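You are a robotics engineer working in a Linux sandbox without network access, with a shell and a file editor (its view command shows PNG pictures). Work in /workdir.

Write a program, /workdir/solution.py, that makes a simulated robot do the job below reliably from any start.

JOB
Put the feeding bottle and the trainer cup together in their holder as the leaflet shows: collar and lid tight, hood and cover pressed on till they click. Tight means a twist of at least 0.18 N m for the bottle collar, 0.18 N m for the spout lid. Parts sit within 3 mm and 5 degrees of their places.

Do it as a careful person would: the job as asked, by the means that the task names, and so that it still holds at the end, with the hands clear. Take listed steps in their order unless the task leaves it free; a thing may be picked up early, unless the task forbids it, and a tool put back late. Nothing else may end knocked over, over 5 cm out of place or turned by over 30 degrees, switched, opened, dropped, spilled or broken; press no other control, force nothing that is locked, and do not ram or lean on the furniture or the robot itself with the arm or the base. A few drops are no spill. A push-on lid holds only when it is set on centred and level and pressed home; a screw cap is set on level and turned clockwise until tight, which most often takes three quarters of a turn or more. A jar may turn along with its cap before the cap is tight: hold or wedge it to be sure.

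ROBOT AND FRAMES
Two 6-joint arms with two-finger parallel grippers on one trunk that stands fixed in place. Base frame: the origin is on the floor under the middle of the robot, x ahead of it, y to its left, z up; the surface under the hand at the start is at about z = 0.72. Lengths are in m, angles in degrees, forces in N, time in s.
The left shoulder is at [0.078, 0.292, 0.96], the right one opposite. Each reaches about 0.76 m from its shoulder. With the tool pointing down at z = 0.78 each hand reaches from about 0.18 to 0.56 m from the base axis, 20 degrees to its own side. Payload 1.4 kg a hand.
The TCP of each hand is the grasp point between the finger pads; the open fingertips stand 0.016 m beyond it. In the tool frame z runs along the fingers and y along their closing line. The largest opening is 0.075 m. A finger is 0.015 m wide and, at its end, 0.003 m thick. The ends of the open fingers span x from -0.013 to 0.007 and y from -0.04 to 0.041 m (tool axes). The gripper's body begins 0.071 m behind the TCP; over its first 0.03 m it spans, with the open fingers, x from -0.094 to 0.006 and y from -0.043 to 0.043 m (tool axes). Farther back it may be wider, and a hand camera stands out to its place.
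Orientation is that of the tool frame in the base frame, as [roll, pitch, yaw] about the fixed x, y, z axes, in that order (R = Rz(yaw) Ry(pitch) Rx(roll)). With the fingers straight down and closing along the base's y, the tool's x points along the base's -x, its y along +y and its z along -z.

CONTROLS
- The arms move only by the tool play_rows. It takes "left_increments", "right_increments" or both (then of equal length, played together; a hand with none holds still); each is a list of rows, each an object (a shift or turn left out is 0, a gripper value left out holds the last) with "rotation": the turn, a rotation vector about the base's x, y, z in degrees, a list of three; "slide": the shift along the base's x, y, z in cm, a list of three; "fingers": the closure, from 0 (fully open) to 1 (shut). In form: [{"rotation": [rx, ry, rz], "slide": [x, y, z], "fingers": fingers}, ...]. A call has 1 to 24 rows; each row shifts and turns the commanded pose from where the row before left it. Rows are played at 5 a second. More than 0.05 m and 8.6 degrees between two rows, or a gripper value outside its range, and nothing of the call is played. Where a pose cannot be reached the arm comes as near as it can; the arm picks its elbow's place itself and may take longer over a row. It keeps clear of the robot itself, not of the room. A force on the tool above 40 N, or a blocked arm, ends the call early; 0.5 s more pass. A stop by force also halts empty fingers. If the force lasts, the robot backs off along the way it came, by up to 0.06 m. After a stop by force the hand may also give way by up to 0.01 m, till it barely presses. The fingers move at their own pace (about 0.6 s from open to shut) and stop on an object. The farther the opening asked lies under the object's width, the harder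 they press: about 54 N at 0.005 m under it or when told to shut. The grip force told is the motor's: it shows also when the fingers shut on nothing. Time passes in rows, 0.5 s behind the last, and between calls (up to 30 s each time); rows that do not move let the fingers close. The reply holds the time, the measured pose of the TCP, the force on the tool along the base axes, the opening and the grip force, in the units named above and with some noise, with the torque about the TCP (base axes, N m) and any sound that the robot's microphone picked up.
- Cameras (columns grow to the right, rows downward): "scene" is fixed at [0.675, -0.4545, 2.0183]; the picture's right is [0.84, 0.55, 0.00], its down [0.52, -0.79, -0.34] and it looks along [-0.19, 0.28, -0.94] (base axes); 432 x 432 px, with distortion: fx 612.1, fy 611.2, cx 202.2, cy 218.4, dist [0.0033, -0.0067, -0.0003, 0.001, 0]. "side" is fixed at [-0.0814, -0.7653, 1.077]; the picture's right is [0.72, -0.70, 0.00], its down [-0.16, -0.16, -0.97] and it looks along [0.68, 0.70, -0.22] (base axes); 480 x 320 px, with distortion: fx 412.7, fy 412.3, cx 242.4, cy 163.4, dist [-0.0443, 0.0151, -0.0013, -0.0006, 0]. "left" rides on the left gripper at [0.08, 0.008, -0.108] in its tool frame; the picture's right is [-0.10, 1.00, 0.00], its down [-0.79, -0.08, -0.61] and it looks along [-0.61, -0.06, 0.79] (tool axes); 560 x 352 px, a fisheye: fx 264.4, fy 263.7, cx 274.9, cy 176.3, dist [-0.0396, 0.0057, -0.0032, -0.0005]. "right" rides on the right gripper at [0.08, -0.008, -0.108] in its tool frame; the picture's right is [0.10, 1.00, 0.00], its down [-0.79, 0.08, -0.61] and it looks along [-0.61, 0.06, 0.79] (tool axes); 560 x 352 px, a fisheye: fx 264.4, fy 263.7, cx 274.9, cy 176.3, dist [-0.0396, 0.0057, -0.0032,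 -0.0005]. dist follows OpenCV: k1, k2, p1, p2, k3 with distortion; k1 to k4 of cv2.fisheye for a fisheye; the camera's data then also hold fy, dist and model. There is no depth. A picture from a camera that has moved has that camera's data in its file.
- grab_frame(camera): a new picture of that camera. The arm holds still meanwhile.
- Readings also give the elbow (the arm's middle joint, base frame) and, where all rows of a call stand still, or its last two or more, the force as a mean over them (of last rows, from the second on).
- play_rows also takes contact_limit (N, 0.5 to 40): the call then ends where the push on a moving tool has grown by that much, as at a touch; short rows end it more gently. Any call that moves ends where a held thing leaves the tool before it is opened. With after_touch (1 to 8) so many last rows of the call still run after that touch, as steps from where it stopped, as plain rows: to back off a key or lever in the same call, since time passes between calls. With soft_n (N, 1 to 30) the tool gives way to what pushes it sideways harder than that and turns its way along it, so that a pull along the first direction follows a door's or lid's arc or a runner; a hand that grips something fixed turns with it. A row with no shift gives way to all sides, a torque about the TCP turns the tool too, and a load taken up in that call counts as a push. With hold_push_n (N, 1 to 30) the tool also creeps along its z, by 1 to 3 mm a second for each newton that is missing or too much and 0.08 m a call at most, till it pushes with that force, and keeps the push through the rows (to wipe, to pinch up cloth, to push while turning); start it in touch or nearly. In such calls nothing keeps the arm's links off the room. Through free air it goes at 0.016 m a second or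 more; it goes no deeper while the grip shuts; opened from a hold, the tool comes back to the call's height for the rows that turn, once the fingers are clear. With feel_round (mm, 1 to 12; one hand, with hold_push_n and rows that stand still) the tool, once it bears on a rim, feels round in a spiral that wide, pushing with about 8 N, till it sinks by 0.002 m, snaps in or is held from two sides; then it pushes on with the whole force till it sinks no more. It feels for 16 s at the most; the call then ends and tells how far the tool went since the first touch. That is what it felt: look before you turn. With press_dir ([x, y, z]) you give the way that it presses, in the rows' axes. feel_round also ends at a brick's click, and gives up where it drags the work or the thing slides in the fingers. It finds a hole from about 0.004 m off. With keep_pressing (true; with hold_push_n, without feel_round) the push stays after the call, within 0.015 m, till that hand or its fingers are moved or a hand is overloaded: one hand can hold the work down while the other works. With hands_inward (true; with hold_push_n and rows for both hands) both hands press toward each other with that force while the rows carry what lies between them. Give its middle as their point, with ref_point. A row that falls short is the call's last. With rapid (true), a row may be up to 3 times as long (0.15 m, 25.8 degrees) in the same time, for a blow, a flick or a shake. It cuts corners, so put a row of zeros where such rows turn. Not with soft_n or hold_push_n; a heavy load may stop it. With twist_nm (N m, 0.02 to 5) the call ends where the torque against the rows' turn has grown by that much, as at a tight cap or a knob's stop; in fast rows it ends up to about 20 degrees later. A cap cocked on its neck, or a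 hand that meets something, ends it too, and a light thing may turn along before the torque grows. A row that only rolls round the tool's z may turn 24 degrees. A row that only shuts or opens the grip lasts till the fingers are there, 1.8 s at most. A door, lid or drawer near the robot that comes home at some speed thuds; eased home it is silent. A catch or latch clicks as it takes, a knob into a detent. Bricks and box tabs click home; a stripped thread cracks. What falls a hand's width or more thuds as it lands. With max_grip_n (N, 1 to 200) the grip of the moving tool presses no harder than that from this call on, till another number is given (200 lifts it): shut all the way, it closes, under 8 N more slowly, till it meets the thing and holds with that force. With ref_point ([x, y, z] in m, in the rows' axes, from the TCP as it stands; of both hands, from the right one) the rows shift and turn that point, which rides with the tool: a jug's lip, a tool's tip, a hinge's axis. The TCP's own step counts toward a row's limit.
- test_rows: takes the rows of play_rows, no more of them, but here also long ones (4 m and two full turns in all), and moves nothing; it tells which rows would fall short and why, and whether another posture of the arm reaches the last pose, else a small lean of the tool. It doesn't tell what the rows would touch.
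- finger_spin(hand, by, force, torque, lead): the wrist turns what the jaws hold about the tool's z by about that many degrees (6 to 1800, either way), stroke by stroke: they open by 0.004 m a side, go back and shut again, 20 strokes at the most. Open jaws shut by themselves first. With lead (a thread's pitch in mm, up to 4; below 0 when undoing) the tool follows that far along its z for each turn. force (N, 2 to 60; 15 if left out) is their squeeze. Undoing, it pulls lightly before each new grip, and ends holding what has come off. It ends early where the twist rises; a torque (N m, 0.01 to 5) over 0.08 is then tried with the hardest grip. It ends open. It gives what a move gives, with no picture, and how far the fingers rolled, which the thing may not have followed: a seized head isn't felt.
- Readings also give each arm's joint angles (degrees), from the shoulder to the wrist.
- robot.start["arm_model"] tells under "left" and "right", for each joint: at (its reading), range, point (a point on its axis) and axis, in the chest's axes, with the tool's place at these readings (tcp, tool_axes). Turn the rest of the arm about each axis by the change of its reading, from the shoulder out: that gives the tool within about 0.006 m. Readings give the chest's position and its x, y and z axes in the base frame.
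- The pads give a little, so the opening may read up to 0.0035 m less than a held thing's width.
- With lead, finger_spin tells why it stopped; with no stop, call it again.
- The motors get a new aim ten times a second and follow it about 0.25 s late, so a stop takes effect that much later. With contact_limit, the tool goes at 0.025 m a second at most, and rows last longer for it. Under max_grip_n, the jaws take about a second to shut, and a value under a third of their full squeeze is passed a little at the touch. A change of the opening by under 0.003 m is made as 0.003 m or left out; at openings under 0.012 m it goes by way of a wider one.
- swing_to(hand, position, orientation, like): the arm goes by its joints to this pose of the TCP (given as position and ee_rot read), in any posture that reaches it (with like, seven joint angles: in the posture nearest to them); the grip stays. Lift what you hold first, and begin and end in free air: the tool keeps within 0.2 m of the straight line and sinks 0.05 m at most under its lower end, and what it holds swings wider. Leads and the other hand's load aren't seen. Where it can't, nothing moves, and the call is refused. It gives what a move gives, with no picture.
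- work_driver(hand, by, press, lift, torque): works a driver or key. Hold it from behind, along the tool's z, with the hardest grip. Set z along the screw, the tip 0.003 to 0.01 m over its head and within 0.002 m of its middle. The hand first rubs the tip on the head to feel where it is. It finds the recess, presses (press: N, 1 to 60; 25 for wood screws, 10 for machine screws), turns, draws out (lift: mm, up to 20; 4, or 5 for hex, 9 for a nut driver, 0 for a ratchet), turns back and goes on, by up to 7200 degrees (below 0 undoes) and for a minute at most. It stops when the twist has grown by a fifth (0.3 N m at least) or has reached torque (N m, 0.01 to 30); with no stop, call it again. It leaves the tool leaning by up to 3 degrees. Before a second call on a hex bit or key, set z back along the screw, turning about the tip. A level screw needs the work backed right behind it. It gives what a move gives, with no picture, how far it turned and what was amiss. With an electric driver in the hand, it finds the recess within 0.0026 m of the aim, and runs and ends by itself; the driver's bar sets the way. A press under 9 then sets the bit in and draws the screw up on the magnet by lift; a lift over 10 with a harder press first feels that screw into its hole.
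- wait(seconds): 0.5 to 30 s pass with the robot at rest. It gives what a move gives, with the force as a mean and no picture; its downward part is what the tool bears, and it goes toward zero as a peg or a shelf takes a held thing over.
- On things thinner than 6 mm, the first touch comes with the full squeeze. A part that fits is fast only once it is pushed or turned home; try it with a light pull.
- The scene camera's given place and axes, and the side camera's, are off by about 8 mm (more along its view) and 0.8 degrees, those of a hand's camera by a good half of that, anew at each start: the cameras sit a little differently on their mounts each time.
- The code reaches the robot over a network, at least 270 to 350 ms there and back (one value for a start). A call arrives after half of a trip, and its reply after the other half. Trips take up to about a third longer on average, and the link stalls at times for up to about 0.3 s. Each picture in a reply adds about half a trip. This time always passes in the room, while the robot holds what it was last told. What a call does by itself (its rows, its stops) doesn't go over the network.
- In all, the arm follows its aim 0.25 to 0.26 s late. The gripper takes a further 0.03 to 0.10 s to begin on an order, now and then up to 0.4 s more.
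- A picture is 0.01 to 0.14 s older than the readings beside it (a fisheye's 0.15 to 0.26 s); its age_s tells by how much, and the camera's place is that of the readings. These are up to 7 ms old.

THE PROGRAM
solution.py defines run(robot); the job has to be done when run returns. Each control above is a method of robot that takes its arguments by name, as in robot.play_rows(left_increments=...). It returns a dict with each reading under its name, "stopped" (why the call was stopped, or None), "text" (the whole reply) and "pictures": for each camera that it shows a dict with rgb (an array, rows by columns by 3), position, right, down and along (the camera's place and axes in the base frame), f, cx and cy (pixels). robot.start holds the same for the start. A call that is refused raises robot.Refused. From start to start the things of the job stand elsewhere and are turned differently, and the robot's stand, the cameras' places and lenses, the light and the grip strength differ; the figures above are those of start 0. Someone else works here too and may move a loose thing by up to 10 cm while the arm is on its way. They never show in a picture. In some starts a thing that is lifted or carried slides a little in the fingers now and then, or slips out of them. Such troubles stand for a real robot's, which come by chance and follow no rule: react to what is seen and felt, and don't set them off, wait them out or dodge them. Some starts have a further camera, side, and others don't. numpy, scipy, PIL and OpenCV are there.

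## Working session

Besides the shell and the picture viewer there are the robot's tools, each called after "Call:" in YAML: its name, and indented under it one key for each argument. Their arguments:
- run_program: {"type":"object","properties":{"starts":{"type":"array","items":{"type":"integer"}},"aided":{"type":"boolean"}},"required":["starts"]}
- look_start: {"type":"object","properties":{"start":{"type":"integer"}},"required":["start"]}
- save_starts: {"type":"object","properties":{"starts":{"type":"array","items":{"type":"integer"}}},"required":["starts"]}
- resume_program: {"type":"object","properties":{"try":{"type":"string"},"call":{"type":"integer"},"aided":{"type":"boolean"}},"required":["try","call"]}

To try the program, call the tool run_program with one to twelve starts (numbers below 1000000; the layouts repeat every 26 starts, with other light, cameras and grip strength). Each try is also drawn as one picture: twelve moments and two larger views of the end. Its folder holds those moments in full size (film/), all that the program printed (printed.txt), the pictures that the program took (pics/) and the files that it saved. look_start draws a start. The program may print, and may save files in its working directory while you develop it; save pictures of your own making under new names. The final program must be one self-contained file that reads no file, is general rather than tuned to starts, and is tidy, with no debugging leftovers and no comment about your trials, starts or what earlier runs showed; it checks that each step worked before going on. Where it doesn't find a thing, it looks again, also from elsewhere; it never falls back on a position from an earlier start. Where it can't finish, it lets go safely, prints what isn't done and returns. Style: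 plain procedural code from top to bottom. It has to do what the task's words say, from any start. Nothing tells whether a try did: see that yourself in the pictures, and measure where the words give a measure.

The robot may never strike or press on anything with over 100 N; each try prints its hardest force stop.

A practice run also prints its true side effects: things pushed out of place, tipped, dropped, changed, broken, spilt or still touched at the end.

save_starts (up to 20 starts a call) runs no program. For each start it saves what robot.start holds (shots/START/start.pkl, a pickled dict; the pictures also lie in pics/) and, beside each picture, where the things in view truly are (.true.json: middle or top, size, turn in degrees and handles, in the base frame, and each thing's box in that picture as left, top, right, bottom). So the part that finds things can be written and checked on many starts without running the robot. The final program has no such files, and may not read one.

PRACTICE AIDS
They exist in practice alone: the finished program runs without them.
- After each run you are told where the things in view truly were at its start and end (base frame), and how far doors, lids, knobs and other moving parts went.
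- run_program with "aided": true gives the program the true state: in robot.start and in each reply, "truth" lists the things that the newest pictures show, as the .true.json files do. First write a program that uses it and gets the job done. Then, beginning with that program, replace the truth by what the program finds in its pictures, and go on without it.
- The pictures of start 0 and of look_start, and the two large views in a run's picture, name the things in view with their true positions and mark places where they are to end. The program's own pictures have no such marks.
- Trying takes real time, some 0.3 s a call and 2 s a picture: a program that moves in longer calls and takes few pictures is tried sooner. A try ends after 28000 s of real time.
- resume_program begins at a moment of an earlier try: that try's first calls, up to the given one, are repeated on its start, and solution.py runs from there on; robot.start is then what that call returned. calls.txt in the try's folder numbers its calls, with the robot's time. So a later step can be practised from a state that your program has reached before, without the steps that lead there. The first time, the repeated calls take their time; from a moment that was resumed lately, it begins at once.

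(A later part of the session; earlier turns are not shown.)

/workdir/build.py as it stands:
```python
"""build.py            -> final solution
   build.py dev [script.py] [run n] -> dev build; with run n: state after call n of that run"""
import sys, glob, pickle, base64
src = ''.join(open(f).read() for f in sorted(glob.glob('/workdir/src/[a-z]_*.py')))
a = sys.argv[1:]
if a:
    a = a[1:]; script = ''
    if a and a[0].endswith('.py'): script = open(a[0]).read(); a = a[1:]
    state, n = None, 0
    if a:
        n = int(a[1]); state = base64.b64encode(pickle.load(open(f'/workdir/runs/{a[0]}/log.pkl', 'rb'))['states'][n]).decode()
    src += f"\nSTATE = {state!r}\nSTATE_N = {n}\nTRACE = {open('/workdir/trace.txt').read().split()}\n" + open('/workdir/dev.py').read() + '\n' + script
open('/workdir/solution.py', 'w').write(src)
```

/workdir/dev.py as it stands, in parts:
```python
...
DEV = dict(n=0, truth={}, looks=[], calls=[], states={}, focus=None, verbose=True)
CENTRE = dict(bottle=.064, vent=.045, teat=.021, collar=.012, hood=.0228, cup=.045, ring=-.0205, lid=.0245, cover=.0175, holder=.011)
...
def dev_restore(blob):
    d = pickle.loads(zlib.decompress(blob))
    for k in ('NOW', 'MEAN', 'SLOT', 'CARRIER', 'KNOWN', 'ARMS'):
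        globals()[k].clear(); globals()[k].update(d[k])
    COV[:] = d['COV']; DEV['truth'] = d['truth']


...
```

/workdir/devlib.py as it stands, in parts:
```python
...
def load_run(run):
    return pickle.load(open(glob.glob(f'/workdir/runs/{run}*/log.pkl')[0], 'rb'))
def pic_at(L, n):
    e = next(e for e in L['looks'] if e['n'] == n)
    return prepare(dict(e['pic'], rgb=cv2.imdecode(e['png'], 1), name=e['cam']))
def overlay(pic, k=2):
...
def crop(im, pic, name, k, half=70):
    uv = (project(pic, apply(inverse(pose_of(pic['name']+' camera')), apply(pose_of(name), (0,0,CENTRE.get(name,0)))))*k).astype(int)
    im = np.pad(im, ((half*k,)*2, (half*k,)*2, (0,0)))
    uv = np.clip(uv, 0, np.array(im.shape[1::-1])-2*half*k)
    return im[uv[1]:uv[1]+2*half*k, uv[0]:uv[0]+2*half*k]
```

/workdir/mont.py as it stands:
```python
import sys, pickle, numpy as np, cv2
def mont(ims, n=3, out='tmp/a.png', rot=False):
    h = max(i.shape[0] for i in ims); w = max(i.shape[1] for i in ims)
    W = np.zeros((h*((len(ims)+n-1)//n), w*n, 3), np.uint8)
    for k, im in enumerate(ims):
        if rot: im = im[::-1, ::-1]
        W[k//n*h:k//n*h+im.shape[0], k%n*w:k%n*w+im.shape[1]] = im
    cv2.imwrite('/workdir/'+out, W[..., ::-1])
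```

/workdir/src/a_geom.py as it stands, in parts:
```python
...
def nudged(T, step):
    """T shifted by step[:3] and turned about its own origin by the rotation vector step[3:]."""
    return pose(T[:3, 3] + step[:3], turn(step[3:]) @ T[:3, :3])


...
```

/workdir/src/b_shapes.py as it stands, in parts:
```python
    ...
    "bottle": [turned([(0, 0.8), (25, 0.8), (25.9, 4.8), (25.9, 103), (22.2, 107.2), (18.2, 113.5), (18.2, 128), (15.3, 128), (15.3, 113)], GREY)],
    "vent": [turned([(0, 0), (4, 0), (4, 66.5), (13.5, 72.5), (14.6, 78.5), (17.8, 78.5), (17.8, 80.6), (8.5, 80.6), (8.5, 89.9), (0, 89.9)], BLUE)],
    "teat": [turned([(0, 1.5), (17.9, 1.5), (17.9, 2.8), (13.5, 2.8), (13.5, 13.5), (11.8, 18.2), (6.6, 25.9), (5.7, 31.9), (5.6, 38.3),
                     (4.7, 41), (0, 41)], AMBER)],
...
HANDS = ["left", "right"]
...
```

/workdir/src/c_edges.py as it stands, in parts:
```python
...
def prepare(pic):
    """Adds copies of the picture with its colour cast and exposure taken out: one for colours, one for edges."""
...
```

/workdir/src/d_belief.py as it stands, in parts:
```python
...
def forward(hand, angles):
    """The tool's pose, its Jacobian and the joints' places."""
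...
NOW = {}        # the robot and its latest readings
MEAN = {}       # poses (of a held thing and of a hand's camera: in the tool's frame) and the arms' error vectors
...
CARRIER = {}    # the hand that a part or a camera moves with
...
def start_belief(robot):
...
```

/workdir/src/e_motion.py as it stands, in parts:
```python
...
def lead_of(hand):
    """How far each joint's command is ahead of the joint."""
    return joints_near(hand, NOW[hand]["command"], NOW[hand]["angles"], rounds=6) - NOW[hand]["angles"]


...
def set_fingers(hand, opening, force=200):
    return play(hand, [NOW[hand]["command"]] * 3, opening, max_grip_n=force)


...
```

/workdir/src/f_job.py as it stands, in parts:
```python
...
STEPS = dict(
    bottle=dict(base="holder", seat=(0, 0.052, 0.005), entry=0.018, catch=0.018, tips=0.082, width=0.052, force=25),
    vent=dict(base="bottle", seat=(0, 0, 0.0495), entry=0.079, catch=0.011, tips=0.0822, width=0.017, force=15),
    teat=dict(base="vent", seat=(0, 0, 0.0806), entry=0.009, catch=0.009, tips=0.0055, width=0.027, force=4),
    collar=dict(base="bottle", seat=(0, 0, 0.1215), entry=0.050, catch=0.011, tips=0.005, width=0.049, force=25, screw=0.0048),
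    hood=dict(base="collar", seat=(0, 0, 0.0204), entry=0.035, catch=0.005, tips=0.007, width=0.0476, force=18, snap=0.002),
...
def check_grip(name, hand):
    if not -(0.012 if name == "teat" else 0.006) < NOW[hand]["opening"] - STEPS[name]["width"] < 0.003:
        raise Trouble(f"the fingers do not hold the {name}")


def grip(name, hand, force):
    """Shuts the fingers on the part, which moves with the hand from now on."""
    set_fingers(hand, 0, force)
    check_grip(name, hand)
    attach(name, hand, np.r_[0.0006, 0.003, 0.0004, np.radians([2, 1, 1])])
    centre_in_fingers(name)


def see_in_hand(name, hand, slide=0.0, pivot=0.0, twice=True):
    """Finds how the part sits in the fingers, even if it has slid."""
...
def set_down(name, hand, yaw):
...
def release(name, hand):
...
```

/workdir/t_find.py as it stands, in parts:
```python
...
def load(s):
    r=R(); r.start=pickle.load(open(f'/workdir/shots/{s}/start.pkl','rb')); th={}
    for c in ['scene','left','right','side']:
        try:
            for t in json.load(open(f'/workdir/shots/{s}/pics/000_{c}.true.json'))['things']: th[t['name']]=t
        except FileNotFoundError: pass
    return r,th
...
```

View /workdir/tmp/b.png

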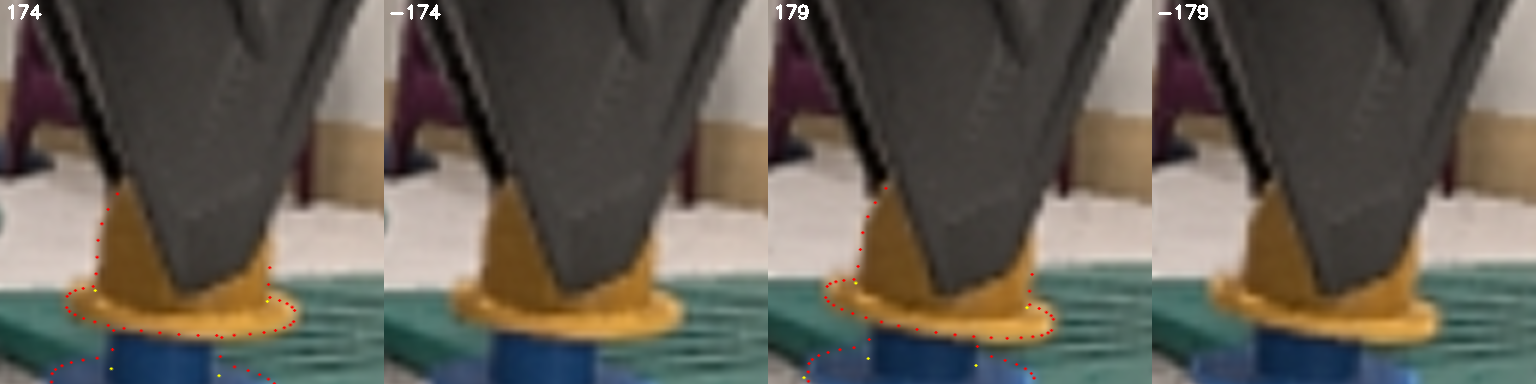

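View /workdir/tmp/a.png

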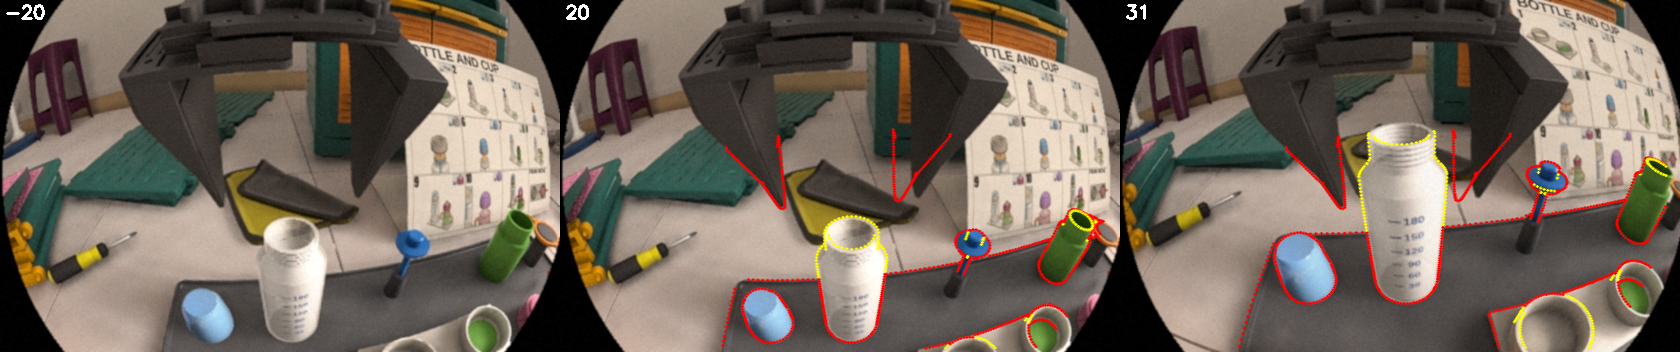

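```bash
cd /workdir; cat > x9.py <<'E'
from devlib import *
class R: pass
ims=[]
for st in (0,2,6,8,10,12):
    r=R(); r.start=pickle.load(open(f'shots/{st}/start.pkl','rb')); start_belief(r)
    pic=prepare(dict(r.start['pictures']['left'],name='left'))
    print(st, r.start['left_opening'], pic['f'], pic['cx'], pic['cy'], MEAN['left camera'][:3,3]*1000, MEAN['left camera'][:3,2])
    ims.append(np.ascontiguousarray(overlay(pic,1)[::-1,::-1]))
L=load_run('019_start2')
for e in L['looks'][:9]:
    dev_restore(L['states'][e['n']]); print(e['n'], e['cam'], NOW['left']['opening'], MEAN['left camera'][:3,3]*1000, MEAN['left camera'][:3,2])
    if e['cam']=='left' and len(ims)<9: ims.append(np.ascontiguousarray(overlay(pic_at(L,e['n']),1)[::-1,::-1]))
mont(ims,3)
E
python3 x9.py; head -20 runs/019_start2/printed.txt | cut -c1-200
```

```text
0 0.075 264.4 274.9 176.3 [  80.99    8.6  -109.14] [-0.61 -0.06  0.79]
2 0.075 264.4 274.9 176.3 [  80.99    6.89 -108.94] [-0.61 -0.06  0.79]
6 0.075 264.4 274.9 176.3 [  80.36    8.7  -108.71] [-0.61 -0.06  0.79]
8 0.075 264.4 274.9 176.3 [  80.44    9.33 -109.28] [-0.61 -0.06  0.79]
10 0.0751 264.4 274.9 176.3 [  80.41    8.92 -109.12] [-0.61 -0.06  0.79]
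12 0.0751 264.4 274.9 176.3 [  80.67    7.4  -108.94] [-0.61 -0.06  0.79]
3 scene 0.075 [  80.99    6.89 -108.94] [-0.61 -0.06  0.79]
8 left 0.075 [  93.85    6.02 -126.47] [-0.62 -0.06  0.78]
11 left 0.075 [  94.06    5.52 -126.33] [-0.62 -0.06  0.78]
14 right 0.075 [  94.05    5.56 -126.33] [-0.62 -0.06  0.78]
16 right 0.075 [  94.05    5.55 -126.33] [-0.62 -0.06  0.78]
20 left 0.0721 [  93.89    5.62 -126.35] [-0.62 -0.06  0.78]
26 left 0.0721 [  93.85    5.6  -126.32] [-0.62 -0.06  0.78]
31 left 0.0721 [  93.85    5.58 -126.31] [-0.62 -0.06  0.78]
== #0 survey
== #16 do_step bottle
== #16 locate bottle
bottle left 22 0.0 -15.0
  #17 t35 r 9x cmd[ -85.6 -180.1   22. ] rot[ 6.4 -7.7 16.7] mv[ -79.9 -179.4   19.5] F[2.4 1.  1.4] Tz-0.06 op75.0 g0   
== #17 pick bottle left 22 0.0
  #18 t38 l 12x cmd[ 201.4 -200.8  -70.2] rot[ 1.9 -0.5 42.6] mv[ 201.4 -199.4  -66.8] F[-4.4  1.1 -0.3] Tz-0.04 op72.1 g0   
  #19 t40 l 3x cmd[0. 0. 0.] rot[0. 0. 0.] mv[ 0.9 -0.5 -0.2] F[-3.4  0.3 -0.4] Tz0.00 op72.1 g0 {'max_grip_n': 200}  
 #20 fit l bottle true[ 82. 148.   0.] yaw-90.0 tilt0 err[0.9 0.2 0. ] lean0.2 | BAD ['left']
  #21 t42 l 2x cmd[-4.5 -6.1  3.8] rot[-0.  -1.   0.2] mv[-2.3 -4.5 -1.3] F[ 3.8 -1.   1. ] Tz-0.03 op72.1 g0   
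  #22 t43 l 1x cmd[0.1 0.2 0. ] rot[-0.  0.  0.] mv[ 0.   0.  -0.3] F[2.2 0.  1. ] Tz-0.01 op72.1 g0   
  #23 t44 l 1x cmd[0. 0. 0.] rot[-0.  0.  0.] mv[-0.1  0.   0.1] F[1.4 0.4 1.4] Tz-0.04 op72.1 g0   
  #24 t45 l 1x cmd[0. 0. 0.] rot[-0.  0.  0.] mv[ 0.  -0.1  0. ] F[ 2.2 -0.3 -0.1] Tz-0.01 op72.1 g0   
  #25 t48 l 10x cmd[ -0.9   0.1 -71.2] rot[ 0.2  1.7 -0. ] mv[ -0.2   0.  -60.4] F[0.2 0.5 1.4] Tz-0.01 op72.1 g0   
 #26 fit l bottle true[ 82. 148.   0.] yaw-90.0 tilt0 err[ 0.8 -0.   0.1] lean0.2 | BAD ['left']
  #27 t50 l 2x cmd[ 0.5 -0.6  5.4] rot[-0.2 -1.8 -0. ] mv[-3.1  0.1 -6.7] F[ 3.2 -0.3  0. ] Tz-0.03 op72.1 g0   
  #28 t51 l 1x cmd[ 0.2  0.2 -0. ] rot[-0.  0.  0.] mv[0.9 0.1 0.1] F[ 2.9 -1.1  0.5] Tz0.00 op72.1 g0   
  #29 t52 l 1x cmd[ 0.  0. -0.] rot[-0.  0.  0.] mv[0.  0.1 0. ] F[ 2.3 -0.5 -0.2] Tz-0.03 op72.1 g0   
  #30 t53 l 1x cmd[ 0.  0. -0.] rot[-0.  0.  0.] mv[-0.1  0.   0. ] F[ 2.7 -0.3  0.1] Tz-0.02 op72.1 g0   
 #31 fit l bottle true[ 82. 148.   0.] yaw-90.0 tilt0 err[ 0.6 -0.2  0.2] lean0.2 | BAD ['left']
```

View /workdir/tmp/a.png

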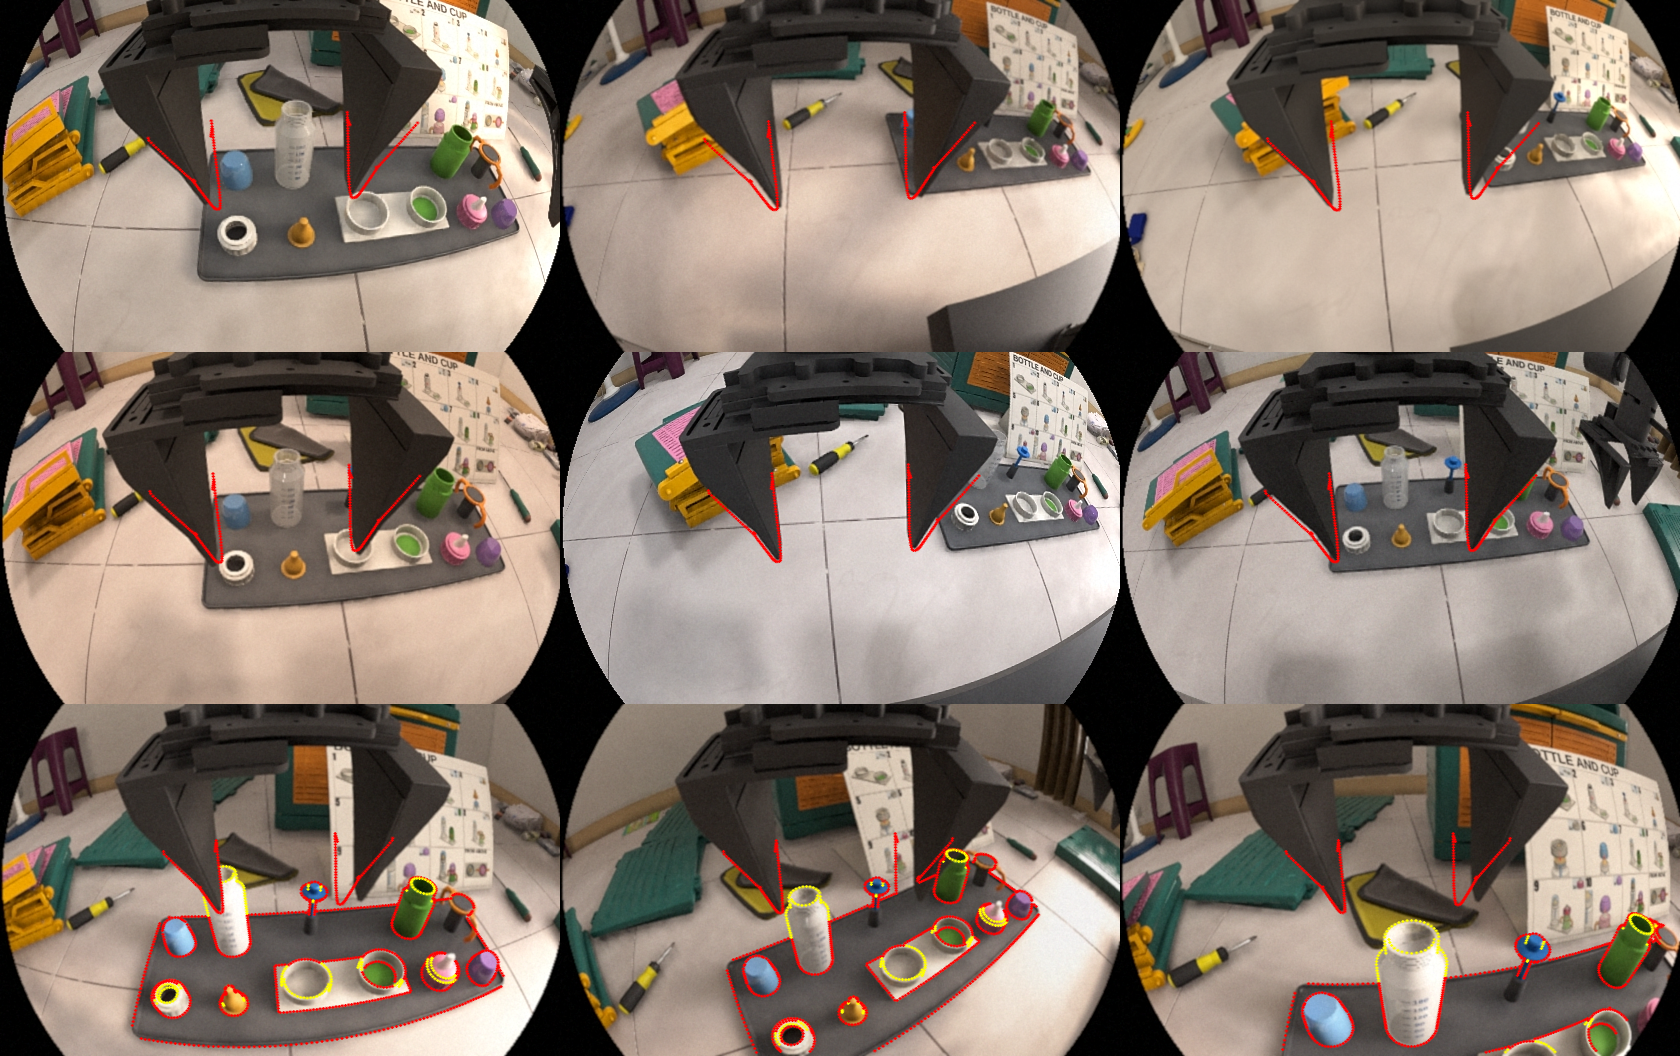

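```bash
cd /workdir; cat > x10.py <<'E'
from devlib import *
rows=[]
for run in ('019_start0','019_start1','019_start3','019_start7','019_start11','018_start0','018_start7'):
    L=load_run(run)
    for c in L['calls']:
        n=c['n']
        if c['name']!='play_rows' or n-1 not in L['states'] or n not in L['states']: continue
        h='left' if 'left_increments' in c['args'] else 'right'
        dev_restore(L['states'][n-1]); a0=NOW[h]['angles'].copy(); l0=lead_of(h); C0=NOW[h]['command']
        C=C0
        for r in c['args'][h+'_increments']: C=nudged(C,np.r_[np.array(r['slide'])/100,np.radians(r['rotation'])])
        dev_restore(L['states'][n]); a1=NOW[h]['angles'].copy(); l1=lead_of(h); NOW[h]['command']=C; lraw=lead_of(h)
        rows.append(dict(run=run,n=n,h=h,nr=len(c['args'][h+'_increments']),mv=np.degrees(a1-a0),l0=np.degrees(l0),l1=np.degrees(l1),lraw=np.degrees(lraw),J=forward(h,a1)[1]))
pickle.dump(rows,open('tmp/leads.pkl','wb'))
E
python3 x10.py; cat > x11.py <<'E'
import pickle, numpy as np
np.set_printoptions(suppress=True, linewidth=220, precision=2)
rows=pickle.load(open('tmp/leads.pkl','rb'))
for r in rows:
    if r['run']=='019_start7' and r['h']=='left' and 105<r['n']<182: print(r['n'],r['nr'],'mv',r['mv'],' lead',r['lraw'], '' if abs(r['l1']-r['lraw']).max()<.02 else r['l1'])
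E
python3 x11.py
```

```text
106 8 mv [ -7.98   5.98 -16.95  33.9    9.09  19.68]  lead [-0.19  0.68 -0.9   0.86  0.67  0.38] [-0.19  0.68 -0.86  0.73  0.63  0.38]
107 5 mv [  0.02   8.76  12.22 -20.47  -0.05   0.08]  lead [-0.23  0.28  1.01 -0.9   0.78  0.3 ] [-0.23  0.4   0.9  -0.75  0.63  0.3 ]
108 3 mv [ 0.01 -0.02  0.07 -0.04  0.    0.01]  lead [-0.23  0.42  0.84 -0.71  0.63  0.29] 
110 8 mv [ 0.16  6.25  1.96 -7.98  0.68  0.55]  lead [-0.16  0.34  0.93 -0.82  0.37 -0.02] 
112 2 mv [ 0.13  1.07  0.44 -1.36  0.13 -0.05]  lead [-0.02  0.38  0.75 -0.78  0.39 -0.47] 
113 1 mv [-0.22 -0.08  0.33 -0.72 -0.11 -0.17]  lead [-0.04 -1.16  0.46 -0.11  0.43 -0.34] 
114 1 mv [ 0.26 -0.1   0.29 -0.05  0.08  0.07]  lead [ 0.   -1.06  0.04  0.68  0.35 -0.42] 
115 1 mv [-0.23  0.06 -0.36  0.38 -0.08 -0.11]  lead [-0.07 -1.14 -0.44  0.3   0.39 -0.32] 
117 3 mv [ 0.04 -0.05 -0.09 -0.03  0.12  0.11]  lead [-0.12 -1.09 -0.35  0.33  0.28 -0.43] 
119 3 mv [-0.02 -2.38 -0.36  2.82 -0.08 -0.1 ]  lead [-0.1  -1.17 -0.8   0.95  0.35 -0.24] 
121 7 mv [ -0.17 -13.01 -16.86  30.16  -0.06  -0.12]  lead [ 0.07 -1.36 -0.44  0.49  0.41 -0.12] [ 0.07 -1.31 -0.44  0.49  0.41 -0.12]
122 7 mv [  8.53  12.77 -20.44   6.25  -8.05 -19.89]  lead [ 0.19  0.96 -1.15  0.9  -0.21 -0.66] [ 0.19  0.96 -0.96  0.75 -0.24 -0.62]
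123 1 mv [ 0.17  0.33  2.29 -2.64  0.19 -0.49]  lead [ 0.01  0.73  0.46 -0.23  0.21 -0.18] [ 0.01  0.73  0.46 -0.25  0.21 -0.18]
128 2 mv [-0.04 -0.18  2.44 -2.35 -0.32 -0.03]  lead [-0.24 -1.43  0.99 -0.87 -0.41 -0.35] 
129 1 mv [-0.09 -0.21  0.47 -0.26  0.    0.01]  lead [-0.16 -1.2   0.51 -0.61 -0.38 -0.35] 
130 1 mv [-0.   -0.   -0.02  0.02 -0.    0.  ]  lead [-0.16 -1.2   0.52 -0.64 -0.38 -0.35] 
131 1 mv [0. 0. 0. 0. 0. 0.]  lead [-0.16 -1.19  0.52 -0.64 -0.38 -0.35] 
134 1 mv [-0.11  0.04 -0.59  0.46 -0.25 -0.1 ]  lead [-0.17  0.11 -0.59  0.2  -0.22 -0.21] 
135 1 mv [-0.01  0.04 -0.01 -0.33  0.32  0.09]  lead [-0.15  0.92 -0.6  -0.22  0.14  0.21] 
136 1 mv [ 0.09  0.3  -0.27  0.4  -0.41  0.17]  lead [-0.24  0.64 -0.33  0.14 -0.12  0.13] 
137 1 mv [-0.13  0.03 -0.07 -0.07  0.25 -0.11]  lead [-0.11 -0.1   0.56 -0.54  0.34 -0.38] 
138 4 mv [ 0.16  0.05  0.63 -1.69  0.04 -0.02]  lead [-0.07  0.22  1.52 -0.52  0.3  -0.36] 
141 4 mv [-0.08 -0.16 -1.92  1.98  0.    0.02]  lead [ 0.01 -0.76 -0.25  0.29  0.29 -0.36] 
142 2 mv [-0.08 -0.9   3.54 -2.93 -0.29 -0.16]  lead [-0.24 -1.34  0.84 -0.72 -0.36 -0.24] 
143 1 mv [-0.03 -0.35  0.56 -0.41 -0.08  0.07]  lead [-0.2  -1.02  0.35 -0.37 -0.22  0.23] 
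144 1 mv [-0.01 -0.    0.03 -0.03  0.14  0.08]  lead [-0.19 -1.02 -0.42 -0.33  0.09  0.3 ] 
145 1 mv [-0.01  0.   -0.59  0.09 -0.02  0.  ]  lead [-0.18 -1.03 -0.08 -0.28 -0.11  0.08] 
148 1 mv [-0.03 -0.66  1.84 -1.07 -0.27  0.06]  lead [-0.29 -1.16  0.7  -0.36 -0.21  0.12] 
149 1 mv [-0.08  0.04  0.01  0.05  0.07 -0.08]  lead [-0.19 -1.17  0.68 -0.28  0.43 -0.06] 
150 1 mv [ 0.05 -0.15  0.26 -0.22  0.31  0.04]  lead [-0.24 -1.02  0.42 -0.19  0.12  0.02] 
151 1 mv [ 0.    0.03 -0.21  0.68 -0.18 -0.01]  lead [-0.24 -1.05  0.2  -0.11 -0.4  -0.08] 
152 1 mv [-0.04 -0.01  0.14 -0.62 -0.14 -0.03]  lead [-0.19 -1.03  0.47 -0.24 -0.26 -0.14] 
153 4 mv [-0.01 -0.16  0.78 -1.73  0.11 -0.07]  lead [-0.17 -0.25  1.03 -0.16  0.07 -0.02] 
156 4 mv [ 0.01 -0.1  -2.37  2.47  0.    0.01]  lead [-0.16 -1.    0.31 -0.23  0.07 -0.03] 
157 2 mv [-0.09  0.03  1.52 -1.22 -0.45  0.27]  lead [-0.24 -0.78  0.36 -0.32 -0.29  0.28] 
158 1 mv [-0.02 -0.1   0.16 -0.17  0.04 -0.1 ]  lead [-0.21 -0.74 -0.2  -0.14  0.    0.11] 
161 1 mv [-0.05  0.47 -1.11  1.25 -0.05  0.04]  lead [-0.21  0.88 -0.3   0.48  0.03 -0.38] 
162 1 mv [0.13 0.4  0.17 0.53 0.15 0.  ]  lead [-0.33  0.48  0.53 -0.05  0.14 -0.47] 
163 1 mv [-0.17  0.   -0.16 -0.23 -0.23 -0.24]  lead [-0.14 -0.97  0.68 -0.57 -0.06 -0.23] 
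164 1 mv [ 0.07  0.02  0.09 -0.22  0.27  0.16]  lead [-0.11 -1.1   0.58 -0.35  0.23  0.16] 
165 1 mv [-0.01 -0.21  0.55 -0.44 -0.15 -0.1 ]  lead [-0.19 -0.89  0.03  0.21 -0.2   0.  ] 
166 3 mv [ 0.08  0.08  0.35 -1.42 -0.07  0.18]  lead [-0.27  0.11  1.04 -0.14  0.05  0.05] 
169 4 mv [-0.08 -0.18 -1.99  2.18 -0.13 -0.07]  lead [-0.07 -0.92 -0.07  0.07  0.18  0.13] 
170 1 mv [ 0.18 -1.97  5.32 -5.05  0.16  0.28]  lead [ 0.02 -1.34  0.91 -0.73  0.32  0.17] 
171 1 mv [-0.23 -0.07  0.22 -0.16 -0.01 -0.02]  lead [-0.04 -1.3   0.76 -0.65  0.25 -0.5 ] 
172 1 mv [ 0.16 -0.15  0.17 -0.13 -0.02 -0.03]  lead [ 0.1  -1.17  0.6  -0.54  0.25 -0.46] 
173 1 mv [-0.16  0.01  0.05 -0.06 -0.02 -0.23]  lead [-0.02 -1.18  0.56 -0.49  0.38 -0.24] 
176 1 mv [ 0.15  0.17 -0.87  1.5   0.16  0.03]  lead [-0.13  1.07 -0.95  0.73  0.25 -0.03] 
177 1 mv [-0.17  0.31 -0.33  0.12 -0.08  0.03]  lead [-0.12  0.78 -0.64  0.63 -0.13  0.03] 
178 4 mv [ 0.11  0.15  0.72 -1.37 -0.02  0.02]  lead [-0.05  0.97  0.92 -0.38 -0.16 -0.04] 
181 4 mv [-0.07 -0.14 -1.59  1.94 -0.02 -0.06]  lead [ 0.02 -0.8  -0.41  0.29 -0.13  0.02] 
```

```bash
cd /workdir; cat > x12.py <<'E'
from devlib import *
ims=[]
for run in ('019_start0','019_start7','019_start11'):
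    L=load_run(run); ns=[]
    for e in L['looks']:
        dev_restore(L['states'][e['n']])
        if CARRIER.get('teat') in HANDS and e['cam']=='right': ns.append(e['n'])
    n=ns[0]; dev_restore(L['states'][n]); pic=pic_at(L,n); k=9
    CENTRE['teat']=-0.008
    for im in (cv2.resize(pic['rgb'],None,fx=k,fy=k,interpolation=cv2.INTER_CUBIC), overlay(pic,k)):
        ims.append(np.ascontiguousarray(crop(im,pic,'teat',k,30)[::-1,::-1]))
mont(ims[0::2]+ims[1::2],3)
E
python3 x12.py
```

```text
(no output)
```

View /workdir/tmp/a.png

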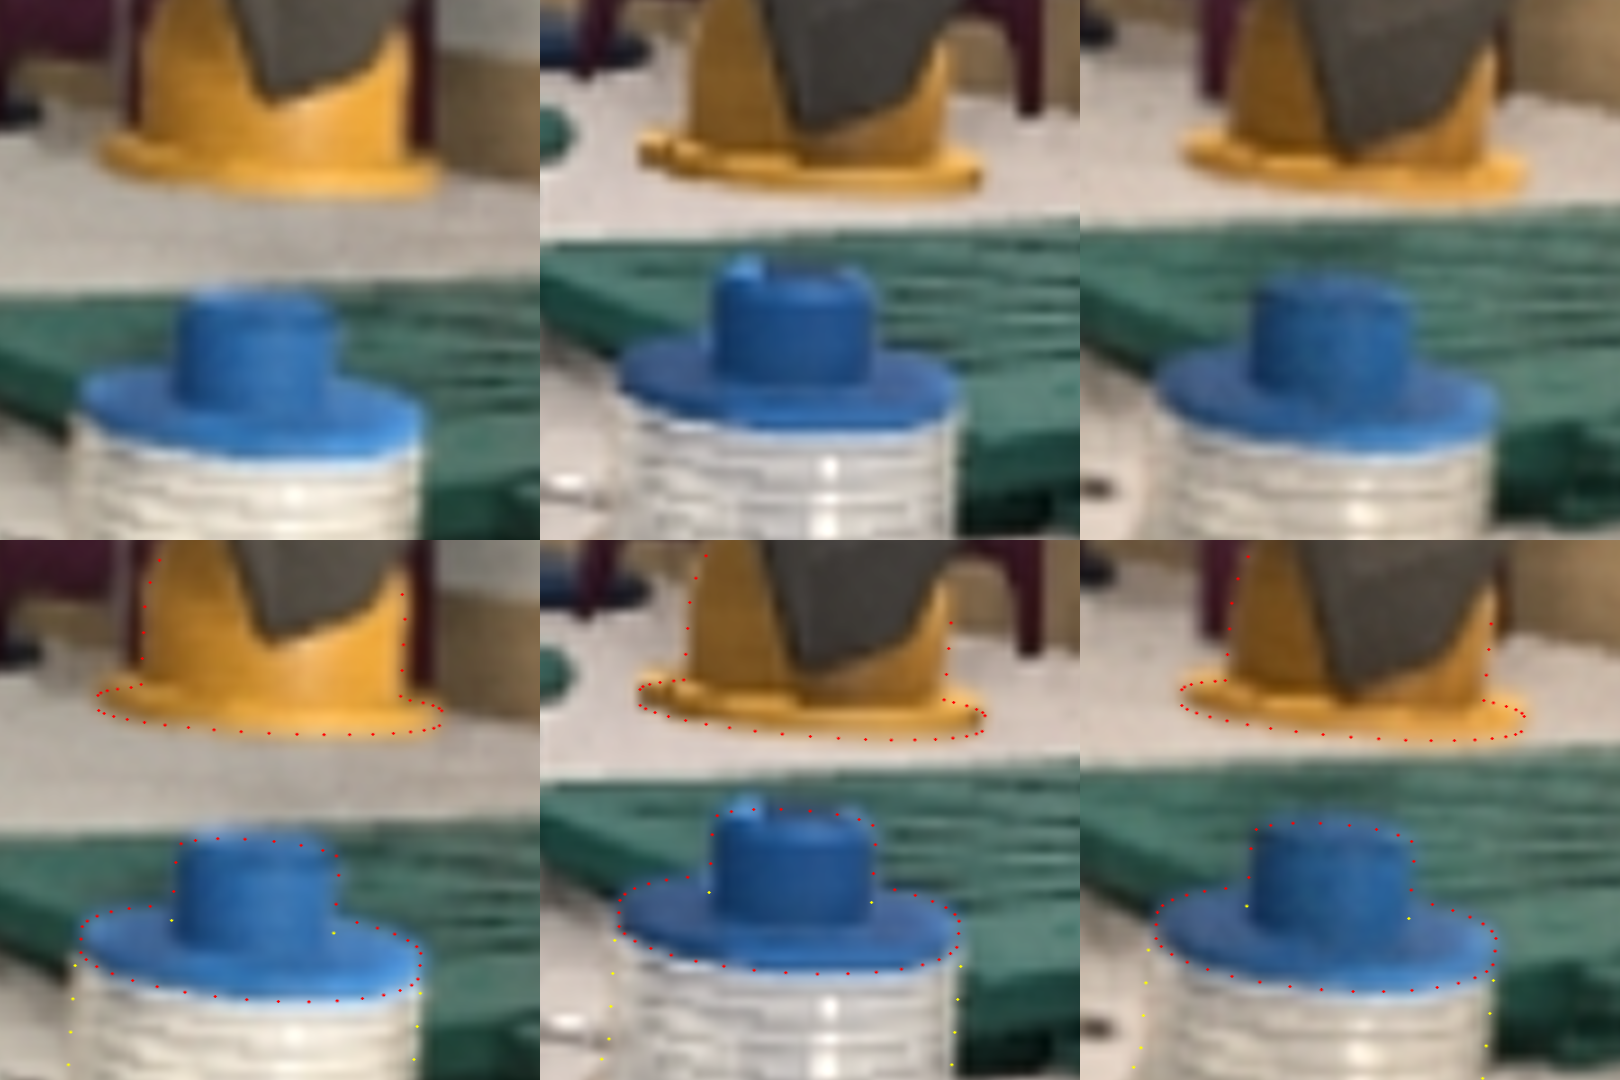

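```bash
cd /workdir; for r in runs/01[1-8]_*; do if grep -q "set_down teat" $r/printed.txt; then echo $r; sed -n '/set_down teat/,/do_step collar\|pick collar/p' $r/printed.txt | tail -14 | grep -E "fit l|fit r|[5-9]x" | tail -6| cut -c1-170; fi; done; sed -n '/#133/,/#140/p' runs/019_start7/printed.txt | cut -c1-170
```

```text
runs/011_start26
  #137 t204 l 6x cmd[-0.3 -1.5  5.9] rot[-1.7 -4.8  0.1] mv[ 0.1 -1.2 -2. ] F[0.3 0.6 3.7] Tz0.00 op26.6 g7   
 #138 fit left unconfirmed:[] bad:[]
 #140 fit left unconfirmed:['vent'] bad:[]
 #142 fit left unconfirmed:['vent'] bad:[]
runs/017_start0
 #126 fit left unconfirmed:[] bad:[]
 #129 fit left unconfirmed:[] bad:[]
  #130 t195 l 5x cmd[ 0.2 -0.1 56.8] rot[-0.5 -0.6  0. ] mv[-0.6  1.4 46.5] F[ 0.1 -0.4 -1.7] Tz0.03 op46.5 g0   
 #131 fit left unconfirmed:['vent'] bad:[]
runs/018_start0
  #139 t204 l 8x cmd[ -2.    4.7 -25.7] rot[ 1.2  1.  -0.2] mv[ 6.1 -2.2 -7.5] F[-1.3  0.1  2.9] Tz0.03 op22.2 g5   
 #140 fit l teat true[ 13.  44. 140.] yaw-128.0 tilt31 err[-4.7  3.3  2.2] lean2.5 | vent true[ 0. 53. 55.] yaw-77.0 tilt0 err[ 0.3  0.4 -0.1] lean0.9 | 
 #141 fit r ?teat true[ 13.  44. 140.] yaw-128.0 tilt31 err[-4.6  3.3  2.2] lean2.5 | ?vent true[ 0. 53. 55.] yaw-77.0 tilt0 err[ 0.3  0.4 -0.1] lean0.9 | 
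  #144 t210 l 5x cmd[ 0.4 -0.3 55.6] rot[-0.4 -0.6  0. ] mv[-0.3  0.4 44.5] F[ 2.4 -1.7 -1.3] Tz0.01 op47.1 g0   
 #145 fit l ?teat true[114. -26.   0.] yaw-92.0 tilt0 err[-112.9   78.2  136.3] lean0.6 | vent true[ 0. 53. 55.] yaw-77.0 tilt0 err[ 0.4  0.6 -0.1] lean0.9 | BAD ['teat']
 #146 fit r ?teat true[114. -26.   0.] yaw-92.0 tilt0 err[-112.7   78.1  136.3] lean0.6 | ?vent true[ 0. 53. 55.] yaw-77.0 tilt0 err[ 0.5  0.6 -0.1] lean0.9 | 
runs/018_start7
  #122 t187 l 7x cmd[ -3.   -0.7 -27.4] rot[0.7 1.4 0.1] mv[  2.1  -2.  -11. ] F[1.2 0.  2.6] Tz-0.03 op22.3 g6   
 #123 fit l teat true[  5.  49. 133.] yaw-129.0 tilt0 err[-2.8  2.   1.1] lean0.8 | ?vent true[103.  30.   1.] yaw-96.0 tilt2 err[-98.2  18.9  51.3] lean3.6 | 
 #124 fit r ?teat true[  5.  49. 133.] yaw-129.0 tilt0 err[-2.8  2.   1.1] lean0.8 | ?vent true[103.  30.   1.] yaw-96.0 tilt2 err[-98.3  18.9  51.3] lean3.7 | 
  #127 t194 l 5x cmd[ 0.1 -0.1 54.1] rot[-0.3 -0.5  0. ] mv[-0.8  1.7 48. ] F[-6.5  3.9 -1.8] Tz0.00 op47.3 g0   
 #128 fit l teat true[  6.  49. 133.] yaw-129.0 tilt0 err[-1.5  0.8  0.2] lean1.0 | ?vent true[102.  30.   1.] yaw-96.0 tilt1 err[-97.9  19.7  51.6] lean2.9 | 
 #129 fit r ?teat true[  6.  49. 133.] yaw-129.0 tilt0 err[-1.6  0.9  0.2] lean1.0 | ?vent true[102.  30.   1.] yaw-96.0 tilt1 err[-98.   19.7  51.6] lean2.9 | 
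 #133 fit l teat true[ -2.  52. 146.] yaw-121.0 tilt0 err[-0.6  1.2 -0.3] lean0.2 | vent true[-1. 53. 55.] yaw-75.0 tilt0 err[ 0.8 -0.2 -0.1] lean0.8 | 
  #134 t203 l 1x cmd[ 1.3  0.2 -3.3] rot[0.4 0.9 0.1] mv[ 0.8 -0.1  2.4] F[-2.7  2.  -0.8] Tz0.01 op22.3 g6   
  #135 t204 l 1x cmd[ 2.7  0.3 -6.2] rot[ 0.4 -0.1  0.7] mv[1.7 0.2 0.1] F[-1.   1.   0.7] Tz-0.04 op22.3 g6   
  #136 t206 l 1x cmd[-3.7 -0.3 -0.9] rot[-0.2  1.  -0.2] mv[-1.6 -1.5 -1.4] F[-6.7  4.6 -1.4] Tz-0.04 op22.3 g6   
  #137 t207 l 1x cmd[1.4 2.1 2.3] rot[ 0.5 -1.  -0.3] mv[1.4 1.4 0.2] F[-1.4  0.3  0.2] Tz0.01 op22.3 g6   
  #138 t208 l 4x cmd[ -1.7  -1.1 -10. ] rot[ 0.1  0.3 -0.2] mv[ 3.  -3.  -2.2] F[ 2.  -0.4  3.9] Tz-0.02 op22.3 g6   
 #139 fit r teat true[  4.  49. 146.] yaw-121.0 tilt2 err[-1.1  0.8 -1.2] lean1.0 | vent true[ 1. 52. 56.] yaw-75.0 tilt1 err[-0.1  0.1 -1.1] lean0.8 | 
 #140 fit l teat true[  4.  49. 146.] yaw-121.0 tilt2 err[-1.7  1.1 -0.6] lean1.0 | vent true[ 1. 52. 56.] yaw-75.0 tilt1 err[ 0.6  0.  -1. ] lean0.7 | 
```

```bash
cd /workdir; python3 - <<'E'
p='src/b_shapes.py'; s=open(p).read()
s=s.replace("[(0, 1.5), (17.9, 1.5), (17.9, 2.8), (13.5, 2.8),","[(0, 0.5), (17.8, 0.5), (17.8, 2.8), (13.5, 2.8),")
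s=s.replace("(8.5, 80.6), (8.5, 89.9), (0, 89.9)]","(8.3, 80.6), (8.3, 90), (0, 90)]")
open(p,'w').write(s)
p='src/f_job.py'; s=open(p).read()
s=s.replace("    set_fingers(hand, 0, force)\n    check_grip","    set_fingers(hand, STEPS[name].get(\"squeezed\", 0), force)\n    check_grip")
s=s.replace("width=0.027, force=4)","width=0.027, force=6, squeezed=0.025)")
s=s.replace('''if not -(0.012 if name == "teat" else 0.006) <''','''if not -0.006 <''')
open(p,'w').write(s)
E
cat > s2.py <<'E'
def script():
    DEV['focus']='teat'
    grip('teat','left',6)
    see_in_hand('teat','left',twice=False)
    set_down('teat','left',-30)
    release('teat','left')
E
python3 build.py dev s2.py 019_start7 116; python3 - <<'E'
import pickle
for r in ('019_start0','019_start1','019_start11'):
    t=open(f'/workdir/runs/{r}/printed.txt').read().split('\n')
    i=[k for k,l in enumerate(t) if 'set_down teat' in l][0]; print(r,t[i-3][:60],t[i-2][:60],t[i],sep='\n')
E
```

```text
019_start0
 #126 fit l teat true[-20. 145.   0.] yaw-90.0 tilt0 err[ 1.
  #127 t182 l 3x cmd[0. 0. 0.] rot[0. 0. 0.] mv[ 0.2  0.5 -0
== #128 set_down teat left -30.001215508555852
019_start1
 #126 fit l teat true[-20. 145.   0.] yaw-90.0 tilt0 err[ 0.
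  #127 t179 l 3x cmd[0. 0. 0.] rot[0. 0. 0.] mv[ 0.6 -0.2  0
== #128 set_down teat left -30.001233335111586
019_start11
 #123 fit l teat true[-20. 145.   0.] yaw-90.0 tilt0 err[ 2.
  #124 t185 l 3x cmd[0. 0. 0.] rot[0. 0. 0.] mv[0.2 0.1 0.3]
== #125 set_down teat left -30.00094844303174
```

Call:
resume_program:
  try: "019_start7"
  call: 116
  aided: true

```text
start 7: the program ran to its end; ended at 217 s after 30 calls; force stops 0; side effects: none; picture: runs/020_start7/film.png
truly, at the start (base frame, m): feeding bottle middle [0.584, 0.168, 0.789], turned -90.0 degrees; vent tube middle [0.604, 0.05, 0.77], turned -90.0 degrees; bottle teat middle [0.482, 0.165, 0.746], turned -90.0 degrees; trainer cup middle [0.588, -0.115, 0.77], turned -90.0 degrees; handle ring middle [0.572, -0.208, 0.759], turned 0.0 degrees; bottle collar middle [0.482, 0.248, 0.737], turned -90.0 degrees; bottle hood middle [0.584, 0.252, 0.747], turned -90.0 degrees; spout lid middle [0.482, -0.128, 0.749], turned -90.0 degrees; spout cover middle [0.464, -0.215, 0.742], turned -90.0 degrees; twin holder middle [0.502, 0.02, 0.736], turned -90.0 degrees; drying tray middle [0.532, 0.02, 0.752], turned -90.0 degrees; screwdriver middle [0.63, -0.469, 0.731], turned 84.0 degrees; screwdriver middle [0.668, 0.451, 0.733], turned 42.0 degrees; cabinet top panel middle [0.284, -0.815, 0.74], turned -94.0 degrees
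truly, at the end (base frame, m): feeding bottle middle [0.502, 0.072, 0.794], turned -105.0 degrees; vent tube middle [0.502, 0.072, 0.825], turned -74.0 degrees; bottle teat middle [0.502, 0.072, 0.882], turned -120.0 degrees; trainer cup middle [0.588, -0.115, 0.77], turned -90.0 degrees; handle ring middle [0.572, -0.208, 0.759], turned 0.0 degrees; bottle collar middle [0.482, 0.248, 0.737], turned -90.0 degrees; bottle hood middle [0.584, 0.252, 0.747], turned -90.0 degrees; spout lid middle [0.482, -0.128, 0.749], turned -90.0 degrees; spout cover middle [0.464, -0.215, 0.742], turned -90.0 degrees; twin holder middle [0.502, 0.02, 0.736], turned -90.0 degrees; drying tray middle [0.532, 0.02, 0.752], turned -90.0 degrees; microfibre cloth middle [0.815, 0.17, 0.726], its own corners [[0.709, 0.209, 0.723], [0.731, 0.072, 0.732], [0.836, 0.239, 0.728], [0.896, 0.269, 0.724]], 62% lying open; leaflet middle [0.764, -0.188, 0.853], turned -89.0 degrees
truly, parts that move: right pink door handle screw turns from 0 (shut) to 720 (open) degrees: 0 at the start, 0 to 0 on the way, 0 at the end; left orange cabinet door turns from 0 (shut) to 150 (open) degrees: 0 at the start, 0 to 0 on the way, 0 at the end; left teal door pivot pin slides from 0 (shut) to 8 (open) mm: -0 at the start, -0 to -0 on the way, -0 at the end; left teal door handle screw turns from 0 (shut) to 720 (open) degrees: -0 at the start, -0 to -0 on the way, -0 at the end
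```

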